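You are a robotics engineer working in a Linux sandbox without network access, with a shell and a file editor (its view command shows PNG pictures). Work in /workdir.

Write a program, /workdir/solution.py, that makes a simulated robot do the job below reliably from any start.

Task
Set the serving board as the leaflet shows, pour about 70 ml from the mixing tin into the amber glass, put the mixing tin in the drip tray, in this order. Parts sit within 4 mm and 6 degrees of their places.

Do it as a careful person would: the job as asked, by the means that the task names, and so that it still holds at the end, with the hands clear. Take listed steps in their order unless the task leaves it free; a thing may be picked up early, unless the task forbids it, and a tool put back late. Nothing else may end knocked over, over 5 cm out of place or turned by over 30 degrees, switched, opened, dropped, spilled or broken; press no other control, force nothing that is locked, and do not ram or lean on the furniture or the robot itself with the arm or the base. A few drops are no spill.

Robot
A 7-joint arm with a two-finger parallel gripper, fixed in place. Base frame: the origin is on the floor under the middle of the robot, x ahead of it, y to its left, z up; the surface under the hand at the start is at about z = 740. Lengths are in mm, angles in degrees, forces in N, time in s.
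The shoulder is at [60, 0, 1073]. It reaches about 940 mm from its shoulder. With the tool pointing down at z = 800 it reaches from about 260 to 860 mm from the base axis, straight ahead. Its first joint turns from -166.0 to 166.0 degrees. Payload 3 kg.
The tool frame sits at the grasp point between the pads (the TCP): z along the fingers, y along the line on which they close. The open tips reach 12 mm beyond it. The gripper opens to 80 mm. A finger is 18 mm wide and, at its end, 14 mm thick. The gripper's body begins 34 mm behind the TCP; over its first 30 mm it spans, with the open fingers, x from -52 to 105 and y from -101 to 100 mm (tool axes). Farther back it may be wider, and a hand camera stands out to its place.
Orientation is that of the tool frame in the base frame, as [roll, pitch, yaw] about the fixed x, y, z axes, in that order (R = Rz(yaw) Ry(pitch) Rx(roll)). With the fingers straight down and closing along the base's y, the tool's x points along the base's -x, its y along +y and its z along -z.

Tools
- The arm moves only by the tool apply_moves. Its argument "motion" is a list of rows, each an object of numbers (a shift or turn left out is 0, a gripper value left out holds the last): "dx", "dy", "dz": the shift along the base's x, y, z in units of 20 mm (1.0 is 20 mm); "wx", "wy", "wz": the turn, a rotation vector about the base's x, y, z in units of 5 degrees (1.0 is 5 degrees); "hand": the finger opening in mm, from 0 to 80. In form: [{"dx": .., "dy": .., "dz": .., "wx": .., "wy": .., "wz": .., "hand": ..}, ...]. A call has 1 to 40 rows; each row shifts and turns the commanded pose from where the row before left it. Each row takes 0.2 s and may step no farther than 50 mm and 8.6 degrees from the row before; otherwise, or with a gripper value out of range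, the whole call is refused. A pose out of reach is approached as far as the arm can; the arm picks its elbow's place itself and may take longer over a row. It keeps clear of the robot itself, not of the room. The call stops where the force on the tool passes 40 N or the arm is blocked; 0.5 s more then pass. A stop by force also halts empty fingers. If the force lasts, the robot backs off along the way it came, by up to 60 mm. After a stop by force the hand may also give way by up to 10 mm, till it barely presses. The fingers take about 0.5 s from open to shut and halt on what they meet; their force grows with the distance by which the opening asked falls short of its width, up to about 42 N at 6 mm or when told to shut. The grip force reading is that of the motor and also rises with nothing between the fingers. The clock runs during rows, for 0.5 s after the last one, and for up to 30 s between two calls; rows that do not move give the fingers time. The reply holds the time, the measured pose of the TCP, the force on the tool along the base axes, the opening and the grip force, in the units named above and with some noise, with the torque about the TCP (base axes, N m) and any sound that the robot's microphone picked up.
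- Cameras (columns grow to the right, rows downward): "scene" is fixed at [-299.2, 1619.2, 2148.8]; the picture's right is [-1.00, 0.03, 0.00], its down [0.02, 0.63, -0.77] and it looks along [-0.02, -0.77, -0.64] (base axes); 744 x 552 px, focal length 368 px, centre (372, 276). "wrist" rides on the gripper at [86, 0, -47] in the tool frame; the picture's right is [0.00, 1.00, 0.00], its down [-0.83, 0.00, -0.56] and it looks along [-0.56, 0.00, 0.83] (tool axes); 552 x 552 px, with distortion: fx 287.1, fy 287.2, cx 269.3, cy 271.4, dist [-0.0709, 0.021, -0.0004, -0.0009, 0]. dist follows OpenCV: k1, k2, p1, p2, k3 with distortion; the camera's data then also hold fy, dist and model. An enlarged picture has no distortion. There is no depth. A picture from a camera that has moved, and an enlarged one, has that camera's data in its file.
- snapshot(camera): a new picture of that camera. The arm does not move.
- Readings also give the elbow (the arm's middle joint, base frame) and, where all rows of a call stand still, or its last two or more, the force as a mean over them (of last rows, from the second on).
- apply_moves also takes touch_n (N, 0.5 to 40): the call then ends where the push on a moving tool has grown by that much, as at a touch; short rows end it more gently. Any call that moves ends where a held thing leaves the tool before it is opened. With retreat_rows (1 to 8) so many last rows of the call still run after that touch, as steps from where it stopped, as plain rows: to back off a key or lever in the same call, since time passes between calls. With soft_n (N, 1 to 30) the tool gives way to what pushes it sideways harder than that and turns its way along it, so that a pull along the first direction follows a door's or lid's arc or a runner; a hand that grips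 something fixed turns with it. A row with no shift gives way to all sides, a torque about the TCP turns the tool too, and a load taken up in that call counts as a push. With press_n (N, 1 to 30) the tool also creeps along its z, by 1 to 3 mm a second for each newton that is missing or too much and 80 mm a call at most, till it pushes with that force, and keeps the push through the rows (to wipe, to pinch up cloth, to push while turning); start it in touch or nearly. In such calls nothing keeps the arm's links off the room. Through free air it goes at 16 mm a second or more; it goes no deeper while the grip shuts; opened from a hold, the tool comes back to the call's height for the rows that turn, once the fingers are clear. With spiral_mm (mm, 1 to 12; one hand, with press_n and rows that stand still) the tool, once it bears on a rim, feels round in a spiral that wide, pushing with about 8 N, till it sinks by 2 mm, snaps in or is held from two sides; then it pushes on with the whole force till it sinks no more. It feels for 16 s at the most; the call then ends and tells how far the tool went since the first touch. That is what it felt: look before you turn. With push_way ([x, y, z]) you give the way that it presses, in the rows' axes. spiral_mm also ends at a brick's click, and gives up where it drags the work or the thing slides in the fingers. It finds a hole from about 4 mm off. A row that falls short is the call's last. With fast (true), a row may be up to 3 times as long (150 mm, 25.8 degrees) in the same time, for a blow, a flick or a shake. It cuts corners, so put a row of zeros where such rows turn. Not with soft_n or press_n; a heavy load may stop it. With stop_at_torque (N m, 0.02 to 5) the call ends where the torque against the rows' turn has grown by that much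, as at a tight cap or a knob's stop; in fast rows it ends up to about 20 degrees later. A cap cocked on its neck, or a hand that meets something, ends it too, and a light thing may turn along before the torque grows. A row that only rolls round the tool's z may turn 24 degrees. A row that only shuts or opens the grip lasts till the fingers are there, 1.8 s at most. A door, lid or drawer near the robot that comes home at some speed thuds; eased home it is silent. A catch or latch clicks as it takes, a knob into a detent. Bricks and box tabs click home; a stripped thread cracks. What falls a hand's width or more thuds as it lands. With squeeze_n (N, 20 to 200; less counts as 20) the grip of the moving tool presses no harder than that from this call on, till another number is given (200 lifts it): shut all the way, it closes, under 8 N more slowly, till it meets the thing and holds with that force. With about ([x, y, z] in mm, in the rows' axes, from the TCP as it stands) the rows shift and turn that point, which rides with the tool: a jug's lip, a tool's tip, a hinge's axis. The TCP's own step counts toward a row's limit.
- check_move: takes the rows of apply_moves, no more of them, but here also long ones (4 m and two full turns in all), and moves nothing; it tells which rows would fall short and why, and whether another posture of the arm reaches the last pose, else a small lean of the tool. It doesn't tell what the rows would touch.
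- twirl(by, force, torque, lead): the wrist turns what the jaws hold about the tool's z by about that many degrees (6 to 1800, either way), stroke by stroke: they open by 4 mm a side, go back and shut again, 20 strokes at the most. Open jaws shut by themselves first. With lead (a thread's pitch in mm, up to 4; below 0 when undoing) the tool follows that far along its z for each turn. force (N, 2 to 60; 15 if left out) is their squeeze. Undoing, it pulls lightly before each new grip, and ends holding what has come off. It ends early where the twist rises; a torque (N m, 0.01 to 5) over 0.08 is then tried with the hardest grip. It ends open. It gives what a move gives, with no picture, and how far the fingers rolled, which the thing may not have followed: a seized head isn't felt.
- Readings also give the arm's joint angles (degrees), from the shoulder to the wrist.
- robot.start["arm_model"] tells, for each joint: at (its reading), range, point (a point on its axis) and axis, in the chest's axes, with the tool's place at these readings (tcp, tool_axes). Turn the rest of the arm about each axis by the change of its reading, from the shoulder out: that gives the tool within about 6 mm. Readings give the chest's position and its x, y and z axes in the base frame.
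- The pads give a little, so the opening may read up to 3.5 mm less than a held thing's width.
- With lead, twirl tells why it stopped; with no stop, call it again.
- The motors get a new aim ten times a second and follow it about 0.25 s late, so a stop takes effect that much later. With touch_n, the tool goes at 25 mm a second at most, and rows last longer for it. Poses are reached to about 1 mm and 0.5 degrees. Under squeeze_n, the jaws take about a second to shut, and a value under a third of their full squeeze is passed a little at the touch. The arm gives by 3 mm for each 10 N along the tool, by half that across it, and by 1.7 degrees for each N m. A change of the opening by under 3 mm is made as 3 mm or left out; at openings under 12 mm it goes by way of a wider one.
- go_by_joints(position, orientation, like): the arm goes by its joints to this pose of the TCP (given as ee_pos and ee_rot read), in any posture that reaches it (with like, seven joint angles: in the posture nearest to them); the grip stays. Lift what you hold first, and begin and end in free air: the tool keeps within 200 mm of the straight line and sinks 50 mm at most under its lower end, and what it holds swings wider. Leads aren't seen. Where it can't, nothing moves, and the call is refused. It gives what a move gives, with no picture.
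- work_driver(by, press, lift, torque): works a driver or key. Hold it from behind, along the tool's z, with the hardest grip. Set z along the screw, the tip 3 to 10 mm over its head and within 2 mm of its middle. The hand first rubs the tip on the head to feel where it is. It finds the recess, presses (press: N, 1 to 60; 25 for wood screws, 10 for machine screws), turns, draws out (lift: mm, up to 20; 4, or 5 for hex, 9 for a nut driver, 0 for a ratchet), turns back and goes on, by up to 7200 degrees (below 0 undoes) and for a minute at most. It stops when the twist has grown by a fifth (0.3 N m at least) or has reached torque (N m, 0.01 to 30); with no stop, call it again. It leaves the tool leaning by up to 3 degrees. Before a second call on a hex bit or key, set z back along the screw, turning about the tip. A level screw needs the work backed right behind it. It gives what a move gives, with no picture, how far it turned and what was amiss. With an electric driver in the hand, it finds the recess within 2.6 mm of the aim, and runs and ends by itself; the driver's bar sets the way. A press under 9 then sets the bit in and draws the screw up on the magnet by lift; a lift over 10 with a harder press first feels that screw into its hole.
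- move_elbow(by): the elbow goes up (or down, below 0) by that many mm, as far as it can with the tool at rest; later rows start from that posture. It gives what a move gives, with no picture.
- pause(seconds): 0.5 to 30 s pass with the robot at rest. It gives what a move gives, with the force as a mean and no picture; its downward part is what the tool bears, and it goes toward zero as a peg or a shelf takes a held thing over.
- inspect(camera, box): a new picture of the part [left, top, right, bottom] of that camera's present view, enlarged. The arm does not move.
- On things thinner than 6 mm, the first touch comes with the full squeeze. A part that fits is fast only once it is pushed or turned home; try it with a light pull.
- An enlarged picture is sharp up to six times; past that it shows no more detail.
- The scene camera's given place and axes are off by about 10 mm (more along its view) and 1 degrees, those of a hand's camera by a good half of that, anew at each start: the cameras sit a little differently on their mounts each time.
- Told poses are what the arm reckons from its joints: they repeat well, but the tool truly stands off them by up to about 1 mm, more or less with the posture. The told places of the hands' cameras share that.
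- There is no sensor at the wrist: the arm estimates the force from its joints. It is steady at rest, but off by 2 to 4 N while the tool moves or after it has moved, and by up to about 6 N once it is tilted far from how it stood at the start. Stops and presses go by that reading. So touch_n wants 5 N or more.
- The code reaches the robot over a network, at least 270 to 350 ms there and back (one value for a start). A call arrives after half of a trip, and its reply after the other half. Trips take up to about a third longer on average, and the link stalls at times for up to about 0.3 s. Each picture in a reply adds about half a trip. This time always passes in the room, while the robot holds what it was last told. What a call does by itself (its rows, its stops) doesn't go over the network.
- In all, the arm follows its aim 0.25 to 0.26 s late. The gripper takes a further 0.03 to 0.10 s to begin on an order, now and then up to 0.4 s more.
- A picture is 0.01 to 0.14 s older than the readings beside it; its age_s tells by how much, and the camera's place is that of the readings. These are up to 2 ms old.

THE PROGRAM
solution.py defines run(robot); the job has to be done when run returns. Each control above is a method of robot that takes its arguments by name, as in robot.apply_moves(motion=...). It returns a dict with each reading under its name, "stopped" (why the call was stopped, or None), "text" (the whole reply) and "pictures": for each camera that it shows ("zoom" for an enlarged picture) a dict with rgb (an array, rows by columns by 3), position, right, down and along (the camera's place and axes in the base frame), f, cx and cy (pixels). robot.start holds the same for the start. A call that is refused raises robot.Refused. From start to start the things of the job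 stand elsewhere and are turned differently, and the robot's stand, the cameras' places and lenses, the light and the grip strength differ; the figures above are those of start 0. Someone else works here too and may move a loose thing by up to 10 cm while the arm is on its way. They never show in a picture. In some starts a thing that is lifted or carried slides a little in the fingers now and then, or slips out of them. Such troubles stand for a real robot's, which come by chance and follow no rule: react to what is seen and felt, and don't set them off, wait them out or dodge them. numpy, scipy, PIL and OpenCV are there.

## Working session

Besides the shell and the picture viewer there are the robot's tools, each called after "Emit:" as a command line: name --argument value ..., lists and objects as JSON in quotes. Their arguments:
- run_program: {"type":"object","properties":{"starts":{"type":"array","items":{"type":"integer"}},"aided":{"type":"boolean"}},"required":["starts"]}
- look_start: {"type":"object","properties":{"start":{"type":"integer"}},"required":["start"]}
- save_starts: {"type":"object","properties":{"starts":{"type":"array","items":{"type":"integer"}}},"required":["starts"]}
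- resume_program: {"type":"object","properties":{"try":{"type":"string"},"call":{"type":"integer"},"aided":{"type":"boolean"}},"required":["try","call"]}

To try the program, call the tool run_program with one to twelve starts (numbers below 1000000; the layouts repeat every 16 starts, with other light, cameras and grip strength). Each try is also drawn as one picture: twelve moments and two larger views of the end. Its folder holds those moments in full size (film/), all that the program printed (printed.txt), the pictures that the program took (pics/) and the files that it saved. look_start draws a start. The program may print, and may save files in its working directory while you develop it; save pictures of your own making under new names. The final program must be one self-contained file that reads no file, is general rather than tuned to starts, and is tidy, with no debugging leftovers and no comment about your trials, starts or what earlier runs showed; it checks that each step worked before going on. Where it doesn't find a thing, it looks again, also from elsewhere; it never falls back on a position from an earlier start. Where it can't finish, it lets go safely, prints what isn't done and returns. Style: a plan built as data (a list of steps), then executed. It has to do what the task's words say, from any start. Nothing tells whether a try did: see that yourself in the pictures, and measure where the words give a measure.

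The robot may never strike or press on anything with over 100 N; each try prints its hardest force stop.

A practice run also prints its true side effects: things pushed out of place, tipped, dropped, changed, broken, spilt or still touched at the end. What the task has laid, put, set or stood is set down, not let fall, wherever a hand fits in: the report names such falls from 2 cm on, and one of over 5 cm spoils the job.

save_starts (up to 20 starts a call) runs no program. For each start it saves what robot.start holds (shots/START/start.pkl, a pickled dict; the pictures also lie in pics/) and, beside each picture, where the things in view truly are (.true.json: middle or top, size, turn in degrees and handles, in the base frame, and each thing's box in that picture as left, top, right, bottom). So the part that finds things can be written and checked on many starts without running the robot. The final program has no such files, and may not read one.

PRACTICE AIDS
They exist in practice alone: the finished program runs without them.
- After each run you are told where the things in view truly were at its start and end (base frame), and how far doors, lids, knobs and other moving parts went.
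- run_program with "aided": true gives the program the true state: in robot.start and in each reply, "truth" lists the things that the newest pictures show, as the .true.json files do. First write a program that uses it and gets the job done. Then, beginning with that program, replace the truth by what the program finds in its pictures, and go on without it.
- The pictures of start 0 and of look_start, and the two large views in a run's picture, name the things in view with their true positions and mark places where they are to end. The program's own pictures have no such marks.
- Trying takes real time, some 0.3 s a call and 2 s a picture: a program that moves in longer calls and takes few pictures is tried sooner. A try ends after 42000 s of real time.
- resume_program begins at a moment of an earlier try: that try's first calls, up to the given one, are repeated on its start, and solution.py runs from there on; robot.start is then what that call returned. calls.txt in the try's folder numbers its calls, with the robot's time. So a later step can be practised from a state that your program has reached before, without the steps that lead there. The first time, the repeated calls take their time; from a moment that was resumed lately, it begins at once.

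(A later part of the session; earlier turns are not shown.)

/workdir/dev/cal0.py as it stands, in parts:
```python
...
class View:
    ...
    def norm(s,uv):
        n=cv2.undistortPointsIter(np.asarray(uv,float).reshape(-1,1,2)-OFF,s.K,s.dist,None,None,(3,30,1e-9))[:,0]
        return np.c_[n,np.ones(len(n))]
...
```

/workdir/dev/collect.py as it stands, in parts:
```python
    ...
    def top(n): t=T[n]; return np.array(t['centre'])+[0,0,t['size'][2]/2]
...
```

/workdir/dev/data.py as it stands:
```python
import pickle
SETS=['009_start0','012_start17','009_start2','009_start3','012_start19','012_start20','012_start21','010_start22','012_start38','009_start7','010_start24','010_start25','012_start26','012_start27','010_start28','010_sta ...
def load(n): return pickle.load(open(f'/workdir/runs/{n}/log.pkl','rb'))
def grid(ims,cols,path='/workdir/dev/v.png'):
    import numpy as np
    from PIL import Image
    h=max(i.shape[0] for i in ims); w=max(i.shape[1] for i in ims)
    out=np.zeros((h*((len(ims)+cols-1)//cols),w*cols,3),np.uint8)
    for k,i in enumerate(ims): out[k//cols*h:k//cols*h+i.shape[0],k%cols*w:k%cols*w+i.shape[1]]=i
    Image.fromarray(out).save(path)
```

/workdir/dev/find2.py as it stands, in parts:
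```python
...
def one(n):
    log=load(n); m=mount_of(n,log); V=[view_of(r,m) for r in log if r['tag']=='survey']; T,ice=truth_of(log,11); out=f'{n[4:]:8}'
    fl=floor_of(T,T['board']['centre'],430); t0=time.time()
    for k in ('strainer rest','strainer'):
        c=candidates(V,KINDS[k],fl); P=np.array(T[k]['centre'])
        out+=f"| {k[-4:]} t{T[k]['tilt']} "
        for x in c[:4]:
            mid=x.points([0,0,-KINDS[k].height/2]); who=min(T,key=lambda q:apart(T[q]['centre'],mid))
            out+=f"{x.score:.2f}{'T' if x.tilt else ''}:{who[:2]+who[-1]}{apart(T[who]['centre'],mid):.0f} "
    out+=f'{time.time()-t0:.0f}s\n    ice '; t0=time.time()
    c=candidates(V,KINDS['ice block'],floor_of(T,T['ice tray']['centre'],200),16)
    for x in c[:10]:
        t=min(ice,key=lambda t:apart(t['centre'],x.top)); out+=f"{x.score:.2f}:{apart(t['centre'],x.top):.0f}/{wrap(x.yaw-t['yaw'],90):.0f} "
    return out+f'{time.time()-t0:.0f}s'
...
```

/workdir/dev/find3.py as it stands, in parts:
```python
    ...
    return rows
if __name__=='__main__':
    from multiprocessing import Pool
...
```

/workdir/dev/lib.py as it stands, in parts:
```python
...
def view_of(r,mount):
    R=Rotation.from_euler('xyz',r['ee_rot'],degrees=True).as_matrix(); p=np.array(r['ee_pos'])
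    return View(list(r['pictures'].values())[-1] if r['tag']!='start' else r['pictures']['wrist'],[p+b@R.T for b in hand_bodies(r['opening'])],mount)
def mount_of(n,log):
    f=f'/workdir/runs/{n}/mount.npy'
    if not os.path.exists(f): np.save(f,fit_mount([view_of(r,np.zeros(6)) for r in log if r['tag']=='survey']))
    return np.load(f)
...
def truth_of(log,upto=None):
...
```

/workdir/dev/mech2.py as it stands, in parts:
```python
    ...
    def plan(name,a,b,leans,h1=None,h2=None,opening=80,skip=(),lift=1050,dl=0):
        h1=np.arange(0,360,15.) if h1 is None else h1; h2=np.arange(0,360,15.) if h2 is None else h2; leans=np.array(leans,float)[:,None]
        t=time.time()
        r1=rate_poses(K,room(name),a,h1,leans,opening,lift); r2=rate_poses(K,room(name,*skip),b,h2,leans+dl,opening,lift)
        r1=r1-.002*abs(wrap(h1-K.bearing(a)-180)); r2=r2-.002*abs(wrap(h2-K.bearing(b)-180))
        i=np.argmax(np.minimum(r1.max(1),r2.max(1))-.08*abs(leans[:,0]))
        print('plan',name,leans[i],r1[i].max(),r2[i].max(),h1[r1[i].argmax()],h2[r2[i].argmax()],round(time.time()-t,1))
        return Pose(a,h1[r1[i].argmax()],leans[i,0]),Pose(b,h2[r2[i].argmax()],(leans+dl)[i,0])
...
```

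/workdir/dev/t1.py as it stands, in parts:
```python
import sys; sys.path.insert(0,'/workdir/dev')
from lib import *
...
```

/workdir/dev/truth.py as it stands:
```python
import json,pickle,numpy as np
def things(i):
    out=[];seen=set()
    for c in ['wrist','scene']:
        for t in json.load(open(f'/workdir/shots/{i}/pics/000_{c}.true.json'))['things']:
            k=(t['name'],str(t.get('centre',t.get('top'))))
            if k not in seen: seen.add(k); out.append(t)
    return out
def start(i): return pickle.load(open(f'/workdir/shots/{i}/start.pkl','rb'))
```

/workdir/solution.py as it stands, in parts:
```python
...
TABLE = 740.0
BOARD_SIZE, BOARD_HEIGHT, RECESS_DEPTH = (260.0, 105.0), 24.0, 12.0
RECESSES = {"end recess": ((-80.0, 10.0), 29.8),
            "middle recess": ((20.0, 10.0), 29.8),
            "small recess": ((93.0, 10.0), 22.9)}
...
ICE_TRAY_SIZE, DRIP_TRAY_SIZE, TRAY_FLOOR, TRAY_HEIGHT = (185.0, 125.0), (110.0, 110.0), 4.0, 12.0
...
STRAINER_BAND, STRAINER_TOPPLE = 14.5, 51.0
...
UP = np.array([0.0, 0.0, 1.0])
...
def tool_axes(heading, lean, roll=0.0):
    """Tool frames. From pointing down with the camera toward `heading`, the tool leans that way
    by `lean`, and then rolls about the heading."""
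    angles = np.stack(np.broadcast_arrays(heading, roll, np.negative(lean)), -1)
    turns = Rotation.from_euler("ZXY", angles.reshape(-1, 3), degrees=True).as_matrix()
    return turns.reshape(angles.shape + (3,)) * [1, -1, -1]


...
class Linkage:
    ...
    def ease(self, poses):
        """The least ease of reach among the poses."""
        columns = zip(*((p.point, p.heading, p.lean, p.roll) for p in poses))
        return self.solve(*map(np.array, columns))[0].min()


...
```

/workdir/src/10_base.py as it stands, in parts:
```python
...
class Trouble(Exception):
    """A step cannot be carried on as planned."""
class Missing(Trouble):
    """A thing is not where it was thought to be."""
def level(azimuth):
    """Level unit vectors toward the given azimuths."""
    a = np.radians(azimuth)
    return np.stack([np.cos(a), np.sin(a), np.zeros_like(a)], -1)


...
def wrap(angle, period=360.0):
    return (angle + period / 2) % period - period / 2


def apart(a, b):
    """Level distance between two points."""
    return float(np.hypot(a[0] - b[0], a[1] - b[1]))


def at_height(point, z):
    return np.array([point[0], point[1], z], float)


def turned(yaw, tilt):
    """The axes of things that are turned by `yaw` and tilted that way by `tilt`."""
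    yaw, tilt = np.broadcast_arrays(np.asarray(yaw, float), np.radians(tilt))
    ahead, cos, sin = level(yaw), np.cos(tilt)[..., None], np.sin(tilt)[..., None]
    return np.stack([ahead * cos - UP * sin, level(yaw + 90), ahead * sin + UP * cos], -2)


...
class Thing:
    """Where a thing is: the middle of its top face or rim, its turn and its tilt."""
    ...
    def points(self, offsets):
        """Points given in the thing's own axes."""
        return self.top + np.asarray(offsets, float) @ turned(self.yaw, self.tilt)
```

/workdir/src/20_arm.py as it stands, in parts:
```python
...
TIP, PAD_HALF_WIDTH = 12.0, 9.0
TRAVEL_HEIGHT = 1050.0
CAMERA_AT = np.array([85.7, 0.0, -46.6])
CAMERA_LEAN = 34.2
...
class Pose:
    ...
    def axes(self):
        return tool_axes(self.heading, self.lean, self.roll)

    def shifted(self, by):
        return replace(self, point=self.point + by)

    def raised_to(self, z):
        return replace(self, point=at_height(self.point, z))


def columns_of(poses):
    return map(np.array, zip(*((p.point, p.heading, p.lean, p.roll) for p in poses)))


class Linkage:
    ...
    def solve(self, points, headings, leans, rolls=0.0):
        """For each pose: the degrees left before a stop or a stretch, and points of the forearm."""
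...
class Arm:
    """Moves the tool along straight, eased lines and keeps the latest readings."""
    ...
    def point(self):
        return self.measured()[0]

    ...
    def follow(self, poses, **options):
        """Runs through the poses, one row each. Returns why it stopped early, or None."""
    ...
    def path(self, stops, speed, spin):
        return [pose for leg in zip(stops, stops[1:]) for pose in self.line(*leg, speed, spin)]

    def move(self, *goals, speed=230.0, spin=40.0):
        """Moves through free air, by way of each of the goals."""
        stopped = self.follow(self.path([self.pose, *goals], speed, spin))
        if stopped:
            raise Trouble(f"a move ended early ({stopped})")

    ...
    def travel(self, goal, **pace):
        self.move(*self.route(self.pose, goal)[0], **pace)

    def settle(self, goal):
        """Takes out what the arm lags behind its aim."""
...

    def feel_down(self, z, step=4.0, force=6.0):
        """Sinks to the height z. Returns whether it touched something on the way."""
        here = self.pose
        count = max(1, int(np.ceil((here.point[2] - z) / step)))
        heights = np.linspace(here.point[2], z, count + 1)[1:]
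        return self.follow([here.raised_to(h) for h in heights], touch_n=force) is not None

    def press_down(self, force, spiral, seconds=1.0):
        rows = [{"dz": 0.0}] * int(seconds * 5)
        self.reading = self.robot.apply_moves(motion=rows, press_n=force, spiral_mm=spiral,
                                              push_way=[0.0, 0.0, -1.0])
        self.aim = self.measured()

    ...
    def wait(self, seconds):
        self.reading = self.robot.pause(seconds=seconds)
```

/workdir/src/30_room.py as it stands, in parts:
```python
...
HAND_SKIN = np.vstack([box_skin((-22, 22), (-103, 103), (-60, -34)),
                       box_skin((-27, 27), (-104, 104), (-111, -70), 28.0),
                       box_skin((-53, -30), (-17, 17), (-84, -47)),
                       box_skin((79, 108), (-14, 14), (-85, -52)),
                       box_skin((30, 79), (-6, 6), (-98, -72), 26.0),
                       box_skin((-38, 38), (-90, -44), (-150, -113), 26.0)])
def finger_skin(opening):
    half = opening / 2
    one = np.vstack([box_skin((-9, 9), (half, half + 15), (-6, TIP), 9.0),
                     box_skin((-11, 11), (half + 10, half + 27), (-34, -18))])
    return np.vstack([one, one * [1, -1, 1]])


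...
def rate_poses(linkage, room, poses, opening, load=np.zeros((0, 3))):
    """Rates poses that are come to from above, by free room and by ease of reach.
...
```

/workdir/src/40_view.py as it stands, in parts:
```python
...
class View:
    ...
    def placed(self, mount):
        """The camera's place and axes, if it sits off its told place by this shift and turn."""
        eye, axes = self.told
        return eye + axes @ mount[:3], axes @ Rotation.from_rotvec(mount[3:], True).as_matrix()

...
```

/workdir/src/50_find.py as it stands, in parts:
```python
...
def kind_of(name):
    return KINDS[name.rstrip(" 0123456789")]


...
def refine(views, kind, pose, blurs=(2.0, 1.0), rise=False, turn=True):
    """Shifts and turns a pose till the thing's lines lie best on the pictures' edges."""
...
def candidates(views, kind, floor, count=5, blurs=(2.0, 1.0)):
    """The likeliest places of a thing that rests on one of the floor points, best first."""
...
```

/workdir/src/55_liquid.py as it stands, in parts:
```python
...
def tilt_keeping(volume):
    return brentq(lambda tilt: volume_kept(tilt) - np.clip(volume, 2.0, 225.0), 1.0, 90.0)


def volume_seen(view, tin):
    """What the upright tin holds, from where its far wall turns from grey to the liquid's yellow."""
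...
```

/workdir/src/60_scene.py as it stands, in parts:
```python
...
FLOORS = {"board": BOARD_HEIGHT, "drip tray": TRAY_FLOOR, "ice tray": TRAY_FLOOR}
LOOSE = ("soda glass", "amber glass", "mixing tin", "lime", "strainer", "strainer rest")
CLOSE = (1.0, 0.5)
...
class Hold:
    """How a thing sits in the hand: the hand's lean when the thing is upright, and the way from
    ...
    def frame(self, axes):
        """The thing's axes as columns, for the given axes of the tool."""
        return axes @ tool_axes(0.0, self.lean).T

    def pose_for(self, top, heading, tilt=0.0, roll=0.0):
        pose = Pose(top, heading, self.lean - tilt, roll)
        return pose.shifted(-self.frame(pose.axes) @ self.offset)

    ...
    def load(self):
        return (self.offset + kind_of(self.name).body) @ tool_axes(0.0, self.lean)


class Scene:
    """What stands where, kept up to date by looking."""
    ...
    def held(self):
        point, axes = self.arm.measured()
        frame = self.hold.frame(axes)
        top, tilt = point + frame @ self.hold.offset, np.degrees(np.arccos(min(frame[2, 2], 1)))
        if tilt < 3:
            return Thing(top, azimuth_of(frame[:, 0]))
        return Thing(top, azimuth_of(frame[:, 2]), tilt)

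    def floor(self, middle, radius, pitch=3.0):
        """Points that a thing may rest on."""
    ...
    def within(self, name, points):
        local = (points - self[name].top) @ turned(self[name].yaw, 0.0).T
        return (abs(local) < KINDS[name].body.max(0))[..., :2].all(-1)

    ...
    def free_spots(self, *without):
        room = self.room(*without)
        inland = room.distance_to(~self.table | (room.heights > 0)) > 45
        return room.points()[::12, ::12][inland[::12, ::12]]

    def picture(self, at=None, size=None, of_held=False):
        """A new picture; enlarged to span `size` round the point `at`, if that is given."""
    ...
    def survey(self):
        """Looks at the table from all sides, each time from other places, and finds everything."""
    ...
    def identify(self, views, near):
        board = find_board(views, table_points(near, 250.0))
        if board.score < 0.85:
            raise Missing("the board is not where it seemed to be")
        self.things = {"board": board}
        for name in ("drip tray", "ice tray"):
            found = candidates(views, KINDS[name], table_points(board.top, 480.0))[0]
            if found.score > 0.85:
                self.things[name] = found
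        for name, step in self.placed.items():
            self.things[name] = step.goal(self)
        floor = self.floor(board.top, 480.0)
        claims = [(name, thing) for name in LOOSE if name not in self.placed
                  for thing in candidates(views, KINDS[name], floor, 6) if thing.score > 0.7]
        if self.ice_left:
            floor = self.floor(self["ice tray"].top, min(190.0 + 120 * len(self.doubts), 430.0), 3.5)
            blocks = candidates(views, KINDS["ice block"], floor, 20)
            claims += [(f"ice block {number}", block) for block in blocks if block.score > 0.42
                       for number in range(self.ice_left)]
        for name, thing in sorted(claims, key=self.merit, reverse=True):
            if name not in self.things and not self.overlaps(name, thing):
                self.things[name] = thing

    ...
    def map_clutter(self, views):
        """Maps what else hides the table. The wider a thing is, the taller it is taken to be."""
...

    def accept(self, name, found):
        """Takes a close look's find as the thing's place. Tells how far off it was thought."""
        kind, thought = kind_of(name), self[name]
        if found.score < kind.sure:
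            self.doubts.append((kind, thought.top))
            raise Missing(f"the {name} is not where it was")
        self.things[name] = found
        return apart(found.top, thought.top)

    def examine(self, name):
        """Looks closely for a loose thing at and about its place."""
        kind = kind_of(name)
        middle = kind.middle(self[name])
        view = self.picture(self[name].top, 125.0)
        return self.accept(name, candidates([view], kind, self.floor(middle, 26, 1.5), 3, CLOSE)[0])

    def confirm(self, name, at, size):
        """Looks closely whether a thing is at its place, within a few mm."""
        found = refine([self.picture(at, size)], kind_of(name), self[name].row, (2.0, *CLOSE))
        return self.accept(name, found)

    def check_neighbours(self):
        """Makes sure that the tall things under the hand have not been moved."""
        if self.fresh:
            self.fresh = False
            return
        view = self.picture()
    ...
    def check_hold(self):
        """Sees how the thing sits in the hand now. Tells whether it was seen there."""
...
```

```bash
cd /workdir && python - <<'E'
s=open('/workdir/src/60_scene.py').read()
s=s.replace('''    def accept(self, name, found):
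        """Takes a close look's find as the thing's place. Tells how far off it was thought."""
        kind, thought = kind_of(name), self[name]
        if found.score < kind.sure:
            self.doubts.append((kind, thought.top))
            raise Missing(f"the {name} is not where it was")
        self.things[name] = found
        return apart(found.top, thought.top)

    def examine(self, name):
        """Looks closely for a loose thing at and about its place."""
        kind = kind_of(name)
        middle = kind.middle(self[name])
        view = self.picture(self[name].top, 125.0)
        return self.accept(name, candidates([view], kind, self.floor(middle, 26, 1.5), 3, CLOSE)[0])

    def confirm(self, name, at, size):
        """Looks closely whether a thing is at its place, within a few mm."""
        found = refine([self.picture(at, size)], kind_of(name), self[name].row, (2.0, *CLOSE))
        return self.accept(name, found)
''','''    def examine(self, name):
        """Looks closely for a loose thing at and about its place."""
        kind, thought = kind_of(name), self[name]
        view = self.picture(thought.top, 125.0)
        found = candidates([view], kind, self.floor(kind.middle(thought), 26.0, 1.5), 3, CLOSE)[0]
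        if found.score < kind.sure:
            self.doubts.append((kind, thought.top))
            raise Missing(f"the {name} is not where it was")
        self.things[name] = found

    def confirm(self, name, view):
        """Makes sure that a thing is within a few mm of its place, and notes just where."""
        found = refine([view], kind_of(name), self[name].row, (2.0, *CLOSE))
        if found.score < 0.55:
            raise Missing(f"the {name} is not where it should be")
        self.things[name] = found
''')
open('/workdir/src/60_scene.py','w').write(s)
E
cat > src/70_skills.py <<'E'


# ---------------------------------------------------------------------------------------------
# Taking, setting down and pouring
# ---------------------------------------------------------------------------------------------

@dataclass(frozen=True)
class Grip:
    """The openings on the way to a thing, asked for on it and read on it, and how far below its
    top the pads reach."""
    wide: float
    shut: float
    width: float
    reach: float


GRIPS = {"soda glass": Grip(78.0, 0.0, 57.5, 32.0), "amber glass": Grip(78.0, 0.0, 57.5, 32.0),
         "mixing tin": Grip(78.0, 0.0, 54.8, 32.0), "strainer": Grip(76.0, 0.0, 58.0, 12.5),
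         "ice block": Grip(42.0, 0.0, 28.1, 18.0), "lime": Grip(68.0, 50.5, 50.5, 9.5)}
LEANS = np.arange(-30.0, 41.0, 10.0)
SIDE_LEAN, SIDE_OFFSET, SIDE_APPROACH = 75.0, (4.0, 0.0, 55.0), 30.0
SIDE_TURNS = (-120.0, -105.0, -90.0, -75.0, -60.0, -45.0, 70.0, 85.0, 100.0, 115.0, 130.0)
CARRY, GENTLY = dict(speed=200.0, spin=40.0), dict(speed=120.0, spin=25.0)
# The lip stays this far short of the strainer's middle, and this much liquid stays in the tin over
# what a level surface at the lip would leave.
LIP_SHORT, CLING = 9.0, 9.0


def grip_of(name):
    return GRIPS[name.rstrip(" 0123456789")]


def pad_drop(lean):
    """How far the lowest corner of a pad lies under the TCP."""
    return TIP * np.cos(np.radians(lean)) + PAD_HALF_WIDTH * abs(np.sin(np.radians(lean)))


def top_holds(name):
    """Holds from above, as deep as the pads may reach and the gripper's body allows."""
    radians = np.radians(LEANS)
    room = (28 - kind_of(name).radius * abs(np.sin(radians))) / np.cos(radians)
    depths = np.minimum(grip_of(name).reach - pad_drop(LEANS), room)
    return [Hold(name, lean, depth * UP) for lean, depth in zip(LEANS, depths)]


def stand_off(pose):
    """From where the hand comes to a grip at this pose, once it is down at its height."""
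    return pose.shifted(-SIDE_APPROACH * (pose.lean > SIDE_LEAN - 3) * level(pose.heading))


def pouring_pose(hold, mouth, heading, roll, gap=6.0):
    """The tin rolled over the strainer's mouth, as low as it can go with this gap."""
    pose, side = hold.pose_for(mouth, heading, roll=roll), np.copysign(1, roll)
    lip = hold.frame(pose.axes) @ [0, -side * TIN, 0]
    pose = pose.shifted(LIP_SHORT * level(heading + 90 * side) - lip)
    skin = np.vstack([hold.load, HAND_SKIN, finger_skin(2 * TIN)]) @ pose.axes.T + pose.point - mouth
    beside = np.maximum(np.hypot(skin[:, 0], skin[:, 1]) - STRAINER - 2, 0)
    return pose.shifted((gap - 1.5 * beside - skin[:, 2]).max() * UP)


class Planner:
    """Chooses holds and poses that the arm reaches with ease and that leave the hand room."""

    def __init__(self, scene):
        self.scene, self.linkage, self.tried = scene, scene.arm.linkage, []

    def turn(self, pose):
        return wrap(pose.heading - self.linkage.bearing(pose.point))

    def poses(self, hold, thing):
        """The poses in which the hand has this hold on the thing where it is."""
        if thing.tilt:
            return [hold.pose_for(thing.top, thing.yaw, thing.tilt),
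                    hold.pose_for(thing.top, thing.yaw + 180, -thing.tilt)]
        headings = thing.yaw + np.arange(0.0, 360.0, kind_of(hold.name).period or 15.0)
        if hold.lean == SIDE_LEAN:
            headings = self.linkage.bearing(thing.top) + np.array(SIDE_TURNS)
        return [hold.pose_for(thing.top, heading) for heading in headings]

    def rate(self, name, groups, *without):
        """Rates groups of poses, all of one size. Poses like those that have failed lose some."""
        poses, room = sum(groups, []), self.scene.room(name, *without)
        rating = rate_poses(self.linkage, room, poses, grip_of(name).wide)
        if poses[0].lean == SIDE_LEAN:
            behind = [stand_off(pose) for pose in poses]
            rating = np.minimum(rating, rate_poses(self.linkage, room, behind, grip_of(name).wide))
        else:
            rating -= [0.05 * abs(p.lean - 10) - 0.003 * abs(self.turn(p)) for p in poses]
        for old in self.tried:
            rating -= [3.0 * (apart(p.point, old.point) < 20
                              and abs(wrap(p.heading - old.heading)) < 40) for p in poses]
        return rating.reshape(len(groups), -1)

    def under(self, name):
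        """The trays that the thing is in."""
        return [tray for tray in FLOORS.keys() & self.scene.things.keys() - {"board"}
                if self.scene.within(tray, self.scene[name].top)]

    def top_grip(self, name, goal, onto=None, *without):
        """The rating, hold and pose of the grip from above that suits the goal too."""
        holds = top_holds(name)
        picks = [self.poses(hold, self.scene[name]) for hold in holds]
        picking = self.rate(name, picks, *self.under(name), *without)
        putting = self.rate(name, [self.poses(hold, goal) for hold in holds], onto, *without)
        rating = np.minimum(picking.max(1), putting.max(1))
        best = rating.argmax()
        return rating[best], holds[best], picks[best][picking[best].argmax()]

    def put_down(self, goals, onto=None):
        """The rating, goal and pose that are best for the thing in the hand."""
        hold, here = self.scene.hold, self.scene.arm.pose
        groups = [self.poses(hold, goal) for goal in goals]
        rating = self.rate(hold.name, groups, onto) - 0.1 * np.arange(len(goals))[:, None]
        if hold.lean == SIDE_LEAN:
            rating[:, np.sign(SIDE_TURNS) != np.sign(self.turn(here))] = -np.inf
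        row, column = np.unravel_index(rating.argmax(), rating.shape)
        return rating[row, column], goals[row], groups[row][column]

    def pours(self, hold):
        """For each way that the hand may point: the rating, heading and side of the best pour."""
        mouth, room = self.scene["strainer"].top, self.scene.room(hold.name, "amber glass", "strainer")
        ways = list(itertools.product(np.arange(-130.0, 131.0, 10.0), (-1, 1)))
        bearing, rolls = self.linkage.bearing(mouth), (1.0, 25.0, 45.0, 65.0, 86.0)
        poses = [pouring_pose(hold, mouth, bearing + turn, side * roll)
                 for turn, side in ways for roll in rolls]
        ratings = rate_poses(self.linkage, room, poses, 2 * TIN, hold.load)
        ratings = ratings.reshape(-1, len(rolls)).min(1)
        return {way: max((rating, bearing + turn, side) for rating, (turn, side) in zip(ratings, ways)
                         if turn * way > 0) for way in (-1, 1)}

    def side_grip(self, places):
        """The rating, place and pose that are best for taking the tin from the side to pour."""
        hold = Hold("mixing tin", SIDE_LEAN, np.array(SIDE_OFFSET))
        groups, pours = [self.poses(hold, place) for place in places], self.pours(hold)
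        rating = self.rate(hold.name, groups)
        rating = np.minimum(rating, [pours[np.sign(turn)][0] for turn in SIDE_TURNS]) + rating / 100
        row, column = np.unravel_index(rating.argmax(), rating.shape)
        return rating[row, column], places[row], hold, groups[row][column]


class Worker:
    """Carries out the steps, and checks each part of them."""

    def __init__(self, robot):
        self.arm = Arm(robot)
        self.scene = Scene(self.arm)
        self.planner = Planner(self.scene)
        self.origin, self.first_volume = None, None

    def pace(self):
        return GENTLY if self.scene.hold and self.scene.hold.name == "mixing tin" else CARRY

    def come_over(self, pose):
        self.planner.tried.append(pose)
        self.arm.travel(pose.raised_to(TRAVEL_HEIGHT), **self.pace())
        self.scene.check_neighbours()

    def rise(self):
        pose = self.arm.pose
        if not self.scene.hold and pose.point[2] < TABLE + TIN_HEIGHT:
            pose = stand_off(pose)
        self.arm.move(pose, pose.raised_to(max(TRAVEL_HEIGHT, pose.point[2])), **self.pace())

    def see_hold(self):
        if self.arm.opening < 8 or not self.scene.check_hold():
            raise Missing(f"the {self.scene.hold.name} is not seen in the hand")

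    def let_go(self):
        scene, name = self.scene, self.scene.hold.name
        scene.things[name], scene.hold = scene.held(), None
        self.arm.grip(grip_of(name).wide)

    def take(self, hold, pose):
        """Grips a thing, lifts it a little and makes sure of the hold."""
        arm, scene, name, grip = self.arm, self.scene, hold.name, grip_of(hold.name)
        thought, hover = scene[name], stand_off(pose)
        arm.grip(grip.wide)
        self.come_over(hover)
        arm.move(hover.raised_to(thought.points(kind_of(name).body)[:, 2].max() + 34))
        scene.examine(name)
        planned, thing = pose, scene[name]
        if apart(thing.top, thought.top) > 9 or abs(thing.tilt - thought.tilt) > 20:
            raise Trouble(f"the {name} has shifted")
        if thing.tilt or kind_of(name).period:
            pose = min(self.planner.poses(hold, thing),
                       key=lambda p: abs(wrap(p.heading - planned.heading)))
        else:
            pose = hold.pose_for(thing.top, planned.heading)
        hover = stand_off(pose)
        arm.settle(hover.raised_to(arm.pose.point[2] - 10))
        if arm.feel_down(pose.point[2]) or (hold.lean == SIDE_LEAN and arm.feel_to(pose)):
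            raise Trouble(f"the hand met something on its way to the {name}")
        arm.settle(pose)
        arm.grip(grip.shut)
        if abs(arm.opening - grip.width) > 2.5:
            arm.grip(grip.wide)
            raise Trouble(f"the fingers did not close well on the {name}")
        scene.hold, self.origin, depth = hold, scene.things.pop(name), hold.offset[2]
        arm.move(pose.shifted(45 * UP), **GENTLY)
        self.see_hold()
        if depth - hold.offset[2] > 0.4 * grip.reach:
            arm.feel_down(pose.point[2])
            self.let_go()
            raise Trouble(f"the {name} has slid too far in the fingers")

    def lower(self, goal, heading):
        """Lowers the held thing till it bears, and lets go once it is seen to be at the goal."""
        arm, scene = self.arm, self.scene
        pose = scene.hold.pose_for(goal.top, heading)
        arm.settle(pose.shifted(30 * UP))
        arm.feel_down(pose.point[2] - 3, step=2.5)
        self.see_hold()
        if scene.held().top[2] > goal.top[2] + 5 and scene.hold.name.endswith("glass"):
            arm.press_down(force=8.0, spiral=4.0)
            self.see_hold()
        if abs(scene.held().top[2] - goal.top[2]) > 4:
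            raise Trouble(f"the {scene.hold.name} does not go down to its place")
        self.let_go()

    def set_down(self, goal, pose):
        self.come_over(pose)
        self.lower(goal, pose.heading)
        self.rise()

    def spots(self, name, near):
        """Free places on the table for a thing, the nearest first."""
        spots = sorted(self.scene.free_spots(name), key=lambda spot: apart(spot, near))
        if not spots:
            raise Trouble(f"there is no free place for the {name}")
        return [Thing(spot + kind_of(name).height * UP) for spot in spots]

    def set_aside(self):
        """Sets the held thing on the table by feel, near to where it was taken from."""
        arm, hold = self.arm, self.scene.hold
        pose = self.planner.put_down(self.spots(hold.name, self.origin.top)[:40])[2]
        arm.travel(pose.shifted(40 * UP), **self.pace())
        arm.feel_down(pose.point[2] - 8, step=2.5)
        self.let_go()
        self.rise()

    def move_tin_clear(self):
        """Stands the tin where it is out of the way and easy to take from the side."""
        spots = self.spots("mixing tin", self.scene["board"].top)[:240]
        place = self.planner.side_grip(spots[::1 + len(spots) // 80])[1]
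        self.take(*self.planner.top_grip("mixing tin", place)[1:])
        self.set_down(*self.planner.put_down([place])[1:])

    def fetch(self, step):
        """Sees to it that the hand holds the step's thing in a way that suits its goal."""
        scene, planner, goal = self.scene, self.planner, step.goal(self.scene)
        if scene.hold:
            if scene.hold.name.startswith(step.name) and planner.put_down([goal], step.onto)[0] > 3:
                return
            self.set_aside()
        names = [name for name in scene.things if name.rstrip(" 0123456789") == step.name]
        plans = [planner.top_grip(name, goal, step.onto) for name in names or [step.name]]
        rating, hold, pose = max(plans, key=lambda plan: plan[0])
        if rating < 3 and planner.top_grip(hold.name, goal, step.onto, "mixing tin")[0] > rating + 3:
            self.move_tin_clear()
            rating, hold, pose = planner.top_grip(hold.name, goal, step.onto)
        if rating < -12:
            raise Missing(f"the hand has no room for the {step.name}")
        self.take(hold, pose)

    def aim(self, step):
        """Brings the held thing over its goal and looks at both. Gives the hand's heading."""
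        scene, kind = self.scene, kind_of(step.name)
        _, goal, pose = self.planner.put_down([step.goal(scene)], step.onto)
        self.come_over(pose)
        self.arm.move(pose.shifted((40 + kind.height) * UP), **self.pace())
        self.see_hold()
        if scene.hold.lean != SIDE_LEAN:
            size = 2 * kind_of(step.onto).radius + 40
            scene.confirm(step.onto, scene.picture(goal.top - kind.height * UP, min(size, 240.0)))
        return pose.heading

    def look_down_on(self, point, size):
        """An enlarged picture from high above the point, with the hand turned as little as may be."""
        here, linkage = self.arm.pose, self.arm.linkage
        poses = [Pose(at_height(point, TRAVEL_HEIGHT), here.heading + turn, lean)
                 for turn in (0.0, -30.0, 30.0, -60.0, 60.0) for lean in (CAMERA_LEAN, 15.0, 0.0)]
        poses = [pose.shifted(-pose.axes @ CAMERA_AT * [1, 1, 0] * (pose.lean > 30)) for pose in poses]
        eases = linkage.solve(*columns_of(poses))[0]
        self.arm.travel(poses[np.minimum(eases, 8).argmax()])
        return self.scene.picture(point, size)

    def put(self, step):
        scene = self.scene
        self.fetch(step)
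        heading = self.aim(step)
        self.lower(step.goal(scene), heading)
        view = self.look_down_on(scene[step.name].top, 200.0)
        for name in (step.name, *FLOORS.keys() & {step.onto}):
            scene.confirm(name, view)
        if apart(scene[step.name].top, step.goal(scene).top) > 4:
            raise Trouble(f"the {step.name} stands off its place")
        scene.placed[step.name] = step

    def drop(self, step):
        """Lets an ice block into a glass from just above the rim, as the fingers do not fit in."""
        arm, scene = self.arm, self.scene
        self.fetch(step)
        heading = self.aim(step)
        pose = scene.hold.pose_for(step.goal(scene).top, heading)
        pose = pose.raised_to(scene[step.onto].top[2] + pad_drop(pose.lean) + 2.5)
        arm.settle(pose.shifted(25 * UP))
        if arm.feel_down(pose.point[2]):
            raise Trouble(f"the ice block does not pass the rim of the {step.onto}")
        arm.settle(pose)
        if arm.opening < 8:
            raise Missing("the ice block is no longer in the hand")
        scene.confirm(step.onto, scene.picture(scene[step.onto].top, 110.0))
        if apart(scene.held().top, scene[step.onto].top) > 3:
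            raise Trouble(f"the ice block is not over the middle of the {step.onto}")
        name = scene.hold.name
        self.let_go()
        del scene.things[name]
        scene.ice_left -= 1
        self.look_down_on(scene[step.onto].top, 80.0)

    def take_tin_from_side(self):
        if self.scene.hold:
            self.set_aside()
        rating, _, hold, pose = self.planner.side_grip([self.scene["mixing tin"]])
        if rating < 7:
            self.move_tin_clear()
            rating, _, hold, pose = self.planner.side_grip([self.scene["mixing tin"]])
        if rating < 0:
            raise Missing("the hand has no room to pour with the mixing tin")
        self.take(hold, pose)

    def volume_in_tin(self):
        self.arm.wait(1.0)
        self.see_hold()
        tin = self.scene.held()
        return volume_seen(self.scene.picture(tin.top - 60 * UP, 130.0, of_held=True), tin)

    def tip(self, heading, side, volume, keep):
        """Rolls the tin over the strainer till it would keep that much, and back upright."""
        arm, scene = self.arm, self.scene
        first, last = tilt_keeping(volume) - 6, tilt_keeping(keep)

        def poses(tilts):
            return [pouring_pose(scene.hold, scene["strainer"].top, heading, side * max(tilt, 1e-3),
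                                 6 + 0.5 * max(first - tilt, 0)) for tilt in tilts]

        def eased(start, end, rows):
            return start + (end - start) * (1 - np.cos(np.linspace(0, np.pi, rows + 1)[1:])) / 2

        arm.travel(poses([0.0])[0], **GENTLY)
        stopped = arm.follow(poses(eased(0.0, first, 16)))
        if not stopped and scene.check_hold():
            flow = np.linspace(first, last, 2 + int((last - first) / 1.2))
            stopped = arm.follow(poses([*flow, *[last] * 10, *eased(last, 0.0, 14)]))
        if abs(arm.pose.roll) > 1:
            arm.follow(poses(eased(abs(arm.pose.roll), 0.0, 16)))
            raise Trouble(f"the pour was broken off ({stopped or 'the tin is not seen well'})")

    def pour(self, step):
        scene = self.scene
        if not scene.hold or scene.hold.lean != SIDE_LEAN:
            self.take_tin_from_side()
        volume = self.volume_in_tin()
        self.first_volume = self.first_volume or volume
        wanted = max(self.first_volume - step.volume, 0.0)
        keep = wanted - CLING
        _, heading, side = self.planner.pours(scene.hold)[np.sign(self.planner.turn(self.arm.pose))]
        for _ in range(3):
            if volume < wanted + 4:
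                print(f"Poured {self.first_volume - volume:.0f} ml.")
                return
            self.tip(heading, side, volume, keep)
            volume = self.volume_in_tin()
            keep -= volume - wanted
        raise Trouble("too little comes out of the tin")

    def recover(self, survey):
        """Brings the hand back to a safe height, and looks at the table anew if that is asked."""
        arm, scene = self.arm, self.scene
        if scene.hold:
            name, grip = scene.hold.name, grip_of(scene.hold.name)
            arm.wait(0.6)
            if arm.opening < 8 or (grip.shut and not scene.check_hold()):
                scene.things[name], scene.hold = self.origin, None
                arm.grip(grip.wide)
        self.rise()
        if survey:
            if scene.hold:
                self.set_aside()
            scene.survey()
E
cat > src/80_plan.py <<'E'


# ---------------------------------------------------------------------------------------------
# The plan
# ---------------------------------------------------------------------------------------------

@dataclass(frozen=True)
class Step:
    """`skill` is done with the thing `name`, whose top is to end at `at` from the top of `onto`."""
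    words: str
    skill: object
    name: str
    onto: str
    at: tuple = (0.0, 0.0, 0.0)
    volume: float = 0.0

    def goal(self, scene):
        return Thing(scene[self.onto].points(self.at), scene["board"].yaw)


def into_recess(name, recess):
    at = (*RECESSES[recess][0], KINDS[name].height - RECESS_DEPTH)
    return Step(f"the {name} in the {recess}", Worker.put, name, "board", at)


def ice_into(name):
    return [Step(f"ice block {count + 1} in the {name}", Worker.drop, "ice block", name,
                 (0.0, 0.0, GRIPS["ice block"].reach + 2.5)) for count in range(3)]


PLAN = [
    into_recess("soda glass", "end recess"),
    into_recess("amber glass", "middle recess"),
    *ice_into("amber glass"),
    *ice_into("soda glass"),
    into_recess("lime", "small recess"),
    Step("the strainer on the amber glass", Worker.put, "strainer", "amber glass",
         (0.0, 0.0, STRAINER_BAND)),
    Step("70 ml in the amber glass", Worker.pour, "mixing tin", "strainer", volume=70.0),
    Step("the mixing tin in the drip tray", Worker.put, "mixing tin", "drip tray",
         (0.0, 0.0, TIN_HEIGHT + TRAY_FLOOR - DRIP_TRAY_HEIGHT)),
]
ATTEMPTS = 8


def carry_out(worker, step, refused):
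    """Tries a step till it has worked. Tells whether it has."""
    worker.planner.tried.clear()
    troubled, unsure = False, not worker.scene.things
    for _ in range(ATTEMPTS):
        try:
            if troubled or unsure:
                worker.recover(unsure)
            unsure = False
            step.skill(worker, step)
            return True
        except (Trouble, refused) as trouble:
            print(f"Trouble with {step.words}: {trouble}.")
            troubled, unsure = True, unsure or isinstance(trouble, Missing)
    return False


def run(robot):
    worker = Worker(robot)
    for count, step in enumerate(PLAN):
        if not carry_out(worker, step, robot.Refused):
            try:
                worker.recover(False)
                if worker.scene.hold:
                    worker.set_aside()
            except (Trouble, robot.Refused) as trouble:
                print(f"Trouble with letting go: {trouble}.")
            print("Not done: " + "; ".join(step.words for step in PLAN[count:]) + ".")
            return
        print(f"Done: {step.words}.")
E
python - <<'E'
s=open('/workdir/src/20_arm.py').read()
a=s.index('    def feel_down('); b=s.index('    def press_down(')
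s=s[:a]+'''    def feel_to(self, goal, step=4.0):
        """Goes straight to the goal's point. Tells whether it touched something on the way."""
        here, way = self.pose, goal.point - self.pose.point
        shares = np.linspace(0, 1, 2 + int(np.linalg.norm(way) / step))[1:]
        return self.follow([here.shifted(s * way) for s in shares], touch_n=6.0) is not None

    def feel_down(self, z, step=4.0):
        return self.feel_to(self.pose.raised_to(z), step)

'''+s[b:]
open('/workdir/src/20_arm.py','w').write(s)
E
cat > dev/plan_test.py <<'E'
import sys; sys.path.insert(0,'/workdir/dev')
from lib import *
class R: pass
def scene_of(n):
    log=load(n); m=mount_of(n,log); T,ice=truth_of(log,11); r=R(); r.start=log[0]
    w=Worker(r); S=w.scene; V=[view_of(x,m) for x in log if x['tag']=='survey']
    S.identify(V,np.array(T['board']['centre'])+[8,-6,0]); S.map_clutter(V+[view_of(x,m) for x in log if x['tag']=='sweep'])
    return w,T,ice
def one(n):
    t0=time.time(); w,T,ice=scene_of(n); S,P=w.scene,w.planner
    errs={k:round(min(apart(kind_of(k).middle(t),x['centre']) for x in (ice if k.startswith('ice block') else [T[k]]))) for k,t in S.things.items()}
    out=f"{n[4:]:8} found {len(errs)} maxerr {max(errs.values())} {time.time()-t0:.0f}s\n    "; t0=time.time()
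    for st in PLAN:
        if st.skill is Worker.pour:
            r,_,h,p=P.side_grip([S['mixing tin']]); out+=f"\n    side {r:.0f} turn {P.turn(p):.0f} pours "+str({k:(round(v[0]),round(wrap(v[1]-P.linkage.bearing(S['strainer'].top))),v[2]) for k,v in P.pours(h).items()})
            if r<7:
                sp=w.spots('mixing tin',S['board'].top)[:240]; r,pl,h,p=P.side_grip(sp[::1+len(sp)//80]); out+=f" staged {r:.0f} at {pl.top[:2]} top {P.top_grip('mixing tin',pl)[0]:.0f}"; S.things['mixing tin']=pl
            w.arm.aim=(p.point,p.axes); S.hold=h; out+=f" tray direct {P.put_down([PLAN[-1].goal(S)],'drip tray')[0]:.0f} "; S.hold=None
            continue
        g=st.goal(S); names=[k for k in S.things if k.rstrip(' 0123456789')==st.name]
        r,h,p=max((P.top_grip(k,g,st.onto) for k in names),key=lambda x:x[0])
        out+=f"{st.name[:3]} {r:.0f}/{p.lean:.0f}"+(f"T{h.lean:.0f}" if p.lean!=h.lean else '')+' '
        if r<3: out+=f"(no tin {P.top_grip(h.name,g,st.onto,'mixing tin')[0]:.0f}) "
        if st.skill is Worker.drop: del S.things[h.name]
        else: S.things[st.name]=g
    return out+f'{time.time()-t0:.0f}s'
if __name__=='__main__':
    from multiprocessing import Pool
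    cv2.setNumThreads(1)
    with Pool(2) as p:
        for o in p.imap(one,[s for s in SETS if len(sys.argv)<2 or any(s.endswith('start'+a) for a in sys.argv[1:])]): print(o,flush=True)
E
OMP_NUM_THREADS=1 OPENBLAS_NUM_THREADS=1 python dev/plan_test.py
```

```text
start0   found 15 maxerr 4 15s
    sod 20/10 amb 19/20 ice 7/10 ice 16/10 ice 16/10 ice 19/10 ice 17/10 ice 19/10 lim 7/-20 str -2/20T-30 (no tin 8) 
    side 14 turn -75 pours {-1: (16, -30, -1), 1: (20, 80, -1)} tray direct -46 mix 19/-10 4s
start17  found 15 maxerr 3 15s
    sod 18/-10 amb 20/20 ice 8/10 ice 7/10 ice 17/10 ice 6/20 ice 6/0 ice 13/40 lim 6/20 str 15/10 
    side 9 turn -105 pours {-1: (16, -30, -1), 1: (20, 70, -1)} tray direct 2 mix 18/30 4s
start2   found 15 maxerr 2 14s
    sod 20/10 amb 19/10 ice 8/0 ice 16/10 ice 8/10 ice 15/-10 ice 7/10 ice 14/30 lim 7/-20 str 14/10 
    side -2 turn -75 pours {-1: (18, -30, -1), 1: (20, 60, -1)} staged 15 at [192.9 402.9] top 20 tray direct 12 mix 20/20 5s
start3   found 15 maxerr 4 15s
    sod 15/40 amb 20/20 ice 8/10 ice 16/10 ice 8/0 ice 12/-20 ice 11/10 ice 4/10 lim 7/-20 str 15/0 
    side -70 turn -45 pours {-1: (17, -30, -1), 1: (20, 70, -1)} staged 15 at [258.4 536.5] top -1 tray direct -52 mix 17/40 5s
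start19  found 15 maxerr 3 15s
    sod 16/40 amb 20/20 ice 8/0 ice 13/0 ice 7/20 ice 16/0 ice 7/20 ice -2/10 (no tin -2) lim 7/-20 str 16/0 
    side -69 turn -45 pours {-1: (17, -30, -1), 1: (20, 70, -1)} staged 15 at [256.9 536.7] top -1 tray direct -52 mix 17/40 5s
start20  found 15 maxerr 4 14s
    sod 18/10 amb 19/20 ice 8/0 ice 8/10 ice 17/10 ice 14/10 ice 6/20 ice 13/40 lim 7/-20 str 15/10 
    side 15 turn -90 pours {-1: (17, -30, -1), 1: (20, 70, -1)} tray direct -4 mix 19/10 4s
start21  found 15 maxerr 2 15s
    sod 20/10 amb 19/20 ice 7/10 ice 17/10 ice 6/20 ice 16/20 ice 6/30 ice -2/10 (no tin -2) lim 5/10 str 16/20 
    side -2 turn -45 pours {-1: (17, -30, -1), 1: (20, 60, -1)} staged 15 at [195.8 549. ] top 18 tray direct -52 mix 16/10 5s
start22  found 15 maxerr 3 15s
    sod 20/10 amb 19/20 ice 7/10 ice 17/10 ice 6/0 ice 17/10 ice 12/0 ice 15/10 lim 6/20 str 15/20 
    side 11 turn -120 pours {-1: (16, -30, -1), 1: (20, 70, -1)} tray direct -18 mix 21/10 4s
start38  found 15 maxerr 2 14s
    sod 20/10 amb 19/20 ice 7/10 ice 15/20 ice 7/10 ice 17/10 ice 14/0 ice 15/30 lim 6/20 str 15/20 
    side 12 turn -120 pours {-1: (16, -30, -1), 1: (20, 70, -1)} tray direct -18 mix 21/10 4s
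start7   found 15 maxerr 3 14s
    sod 20/20 amb 19/10 ice 7/10 ice 7/10 ice 17/10 ice 16/0 ice 9/40 ice 13/40 lim 7/-20 str 5/32T-20 
    side 14 turn -45 pours {-1: (17, -30, -1), 1: (20, 70, -1)} tray direct -18 mix 20/10 4s
start24  found 15 maxerr 3 15s
    sod 19/20 amb 17/10 ice 7/10 ice 16/10 ice 17/10 ice 15/10 ice 13/30 ice 16/30 lim 5/-10 str 16/10 
    side 10 turn 70 pours {-1: (17, -120, -1), 1: (10, 110, 1)} tray direct -22 mix 20/10 4s
start25  found 15 maxerr 2 15s
    sod 19/-10 amb 19/10 ice 8/0 ice 16/10 ice 16/10 ice 19/10 ice 16/20 ice 18/20 lim 7/-20 str 13/20 
    side 14 turn -60 pours {-1: (16, -130, 1), 1: (20, 110, -1)} tray direct -29 mix 18/30 4s
start26  found 15 maxerr 3 15s
    sod 19/40 amb 17/20 ice 8/10 ice 16/10 ice 8/0 ice 17/10 ice 17/10 ice 19/10 lim 2/10 (no tin 2) str 16/0 
    side 14 turn 70 pours {-1: (19, -100, 1), 1: (19, 100, -1)} tray direct -2 mix 20/10 4s
start27  found 15 maxerr 3 15s
    sod 20/20 amb 19/20 ice 7/10 ice 17/10 ice 7/10 ice 17/10 ice 10/10 ice 16/30 lim 3/-10 str 16/20 
    side 6 turn 70 pours {-1: (13, -30, -1), 1: (20, 80, -1)} staged 15 at [386.2 123.5] top 19 tray direct -2 mix 18/40 5s
start28  found 15 maxerr 3 15s
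    sod 17/30 amb 19/20 ice 7/10 ice 16/10 ice 17/10 ice 15/0 ice 13/40 ice 12/40 lim 8/-20 str 18/10 
    side -2 turn 70 pours {-1: (17, -30, -1), 1: (20, 70, -1)} staged 15 at [422.4 549.9] top 17 tray direct -2 mix 18/30 5s
start29  found 15 maxerr 2 15s
    sod 16/30 amb 19/10 ice 8/0 ice 17/0 ice 7/10 ice 17/10 ice 16/10 ice 14/30 lim 7/-20 str 16/20 
    side 14 turn -45 pours {-1: (16, -30, -1), 1: (20, 70, -1)} tray direct -16 mix 20/10 4s
start30  found 15 maxerr 2 16s
    sod 18/10 amb 20/20 ice 8/20 ice 17/0 ice 8/0 ice 17/0 ice 17/10 ice 14/30 lim 8/-20 str -2/20T-30 (no tin 17) 
    side -1 turn 70 pours {-1: (16, -30, -1), 1: (20, 70, -1)} staged 15 at [282.7 427.4] top 17 tray direct -47 mix 17/0 6s
start31  found 15 maxerr 2 15s
    sod 21/10 amb 17/10 ice 8/10 ice 17/10 ice 7/10 ice 17/0 ice 16/0 ice 17/20 lim 7/-20 str 15/0 
    side 15 turn -60 pours {-1: (20, -50, 1), 1: (1, 70, -1)} tray direct -52 mix 16/20 4s
```

```bash
cd /workdir && df -h . | tail -1 && ls runs/012_start17 runs/012_start17/pics | head -20 && cat runs/012_start17/pics/$(ls runs/012_start17/pics | grep zoom.json | head -1) && cat > dev/hooks.py <<'E'


# ---- practice hooks ----
import pickle as _pk, time as _tm, traceback as _tb
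_NAMES={'serving board':'board','garnish lime':'lime','cone strainer':'strainer'}
_LOG=[]; _ST={'truth':[], 't':0, 'tag':'', 'n':0}
np.set_printoptions(precision=1,suppress=True,linewidth=200)
def _true(name,near):
    base=name.rstrip(' 0123456789'); c=[t for t in _ST['truth'] if _NAMES.get(t['name'],t['name'])==base and 'centre' in t]
    return min(c,key=lambda t:np.linalg.norm(np.array(t['centre'])-near)) if c else None
def _cmp(name,thing):
    mid=kind_of(name).middle(thing); t=_true(name,mid)
    return '' if t is None else f" err {mid-t['centre']} yaw {wrap(thing.yaw-t['yaw'],90):.0f} tilt {t['tilt']}"
def _say(*a): print(f"   [{_ST['t']:.0f}|{_ST['n']}]",*a,flush=True)
class _Proxy:
    def __init__(s,r): s.r=r; s.start=r.start; s.Refused=r.Refused
    def __getattr__(s,k):
        f=getattr(s.r,k)
        def g(**kw):
            r=f(**kw); _ST['n']+=1; _ST['truth']=r.get('truth',_ST['truth']); _ST['t']=r.get('t',_ST['t']); _ST['last']=r
            if r.get('stopped'): _say('stopped:',r['stopped'][:70],r.get('contact_force'),r.get('ee_pos'))
            if r.get('sound'): _say('sound',r['sound'])
            return r
        return g
def _wrap(cls,name,after=None,before=None):
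    f=getattr(cls,name)
    def g(self,*a,**k):
        old=_ST['tag']; _ST['tag']=name if name!='picture' else old
        if before: before(self,*a,**k)
        try: r=f(self,*a,**k)
        finally: _ST['tag']=old
        if after: after(self,r,*a,**k)
        return r
    setattr(cls,name,g)
def _pic(s,v,*a,**k):
    p=dict(list(_ST['last']['pictures'].values())[-1]); p['rgb']=cv2.imencode('.jpg',p['rgb'],[cv2.IMWRITE_JPEG_QUALITY,97,cv2.IMWRITE_JPEG_SAMPLING_FACTOR,cv2.IMWRITE_JPEG_SAMPLING_FACTOR_444])[1]
    _LOG.append(dict(tag=_ST['tag'],n=_ST['n'],t=_ST['t'],pic=p,hiding=v.hiding,mount=s.mount,truth=_ST['truth'],reading={k:x for k,x in s.arm.reading.items() if k not in('pictures','truth')},
        things={k:t.row for k,t in s.things.items()},hold=s.hold and (s.hold.name,s.hold.lean,s.hold.offset.copy(),s.held().row)))
_wrap(Scene,'picture',_pic)
_wrap(Scene,'survey',lambda s,r:_say('survey mount',s.mount,{k[:3]+k[-2:]:round(t.score,2) for k,t in s.things.items()}))
_wrap(Scene,'examine',lambda s,r,n:_say('examine',n,f'{s[n].score:.2f}',s[n].row,_cmp(n,s[n])))
_wrap(Scene,'confirm',lambda s,r,n,v:_say('confirm',n,f'{s[n].score:.2f}',s[n].row,_cmp(n,s[n])))
_wrap(Scene,'check_hold',lambda s,r:_say('hold',r,s.hold.offset,'op',s.arm.opening,s.arm.reading['gripper_force'],'top',s.held().top,_cmp(s.hold.name,s.held())))
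_wrap(Scene,'check_neighbours')
_wrap(Worker,'take',before=lambda w,h,p:_say('take',h.name,h.offset,'lean',round(p.lean),'turn',round(w.planner.turn(p))))
_wrap(Worker,'volume_in_tin',lambda w,r:_say('volume',round(r,1)))
_wrap(Worker,'tip',before=lambda w,h,s,v,k:_say('tip turn',round(wrap(h-w.arm.linkage.bearing(w.scene['strainer'].top))),s,round(tilt_keeping(v),1),round(tilt_keeping(k),1)))
_wrap(Worker,'look_down_on')
def _ice(w,r,step):
    g=_true(step.onto,w.scene[step.onto].top); b=w.scene['board']
    if g: _say('ice',[(list(np.round((np.array(t['centre'])-g['centre'])@turned(b.yaw,0.).T,1).tolist()),round(wrap(t['yaw']-b.yaw,90)),t['tilt']) for t in _ST['truth'] if t['name']=='ice block' and apart(t['centre'],g['centre'])<25])
_wrap(Worker,'drop',_ice)
PLAN=[replace(s,skill=getattr(Worker,s.skill.__name__)) for s in PLAN]
_wrap(Worker,'__init__',lambda w,r,robot:_ST.update(w=w))
_run=run
def _side_views(w):
    G=w.scene['amber glass'].top; K=w.arm.linkage; _ST['tag']='glass side'; n=0
    for da in (180,130,230,90,270):
        hd=K.bearing(G)+da; p=Pose(G+UP*110+250*level(hd)-tool_axes(hd,-20.)@CAMERA_AT,hd,-20.)
        if n<3 and K.ease([p,p.raised_to(1050)])>3: w.arm.travel(p); w.scene.picture(G-UP*85,130.); n+=1
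    w.rise()
def run(robot):
    global PLAN
    PLAN=[s for i,s in enumerate(PLAN) if i in STEPS]
    try:
        _run(_Proxy(robot))
        if 10 in STEPS and not _ST['w'].scene.hold: _side_views(_ST['w'])
    except Exception: _tb.print_exc(); print(_tb.format_exc())
    finally: _pk.dump(_LOG,open('log.pkl','wb'))
E
cat > dev/mk.sh <<'E'
#!/bin/bash
# mk.sh            -> clean solution ; mk.sh 'range(12)' [extra.py] -> with hooks
cd /workdir; cat src/*.py > solution.py
if [ -n "$1" ]; then cat dev/hooks.py $2 >> solution.py; echo "STEPS=list($1)" >> solution.py; fi
python -m py_compile solution.py && wc -l solution.py
E
chmod +x dev/mk.sh; dev/mk.sh 'range(10)'
```

```text
/dev/vda        252G  2.7G   79G   4% /
runs/012_start17:
calls.txt
film
film.png
log.pkl
mount.npy
pics
printed.txt
solution.py

runs/012_start17/pics:
000_scene.json
000_scene.png
000_wrist.json
000_wrist.png
002_wrist.json
002_wrist.png
005_wrist.json
005_wrist.png
007_wrist.json
{"position": [252.9, 630.2, 1026.1], "right": [-0.9667, 0.2558, -0.0021], "down": [0.1826, 0.696, 0.6944], "along": [0.179, 0.6709, -0.7196], "f": 673.7, "cx": 277.3, "cy": 449.4, "age_s": 0.023}1566 solution.py
```

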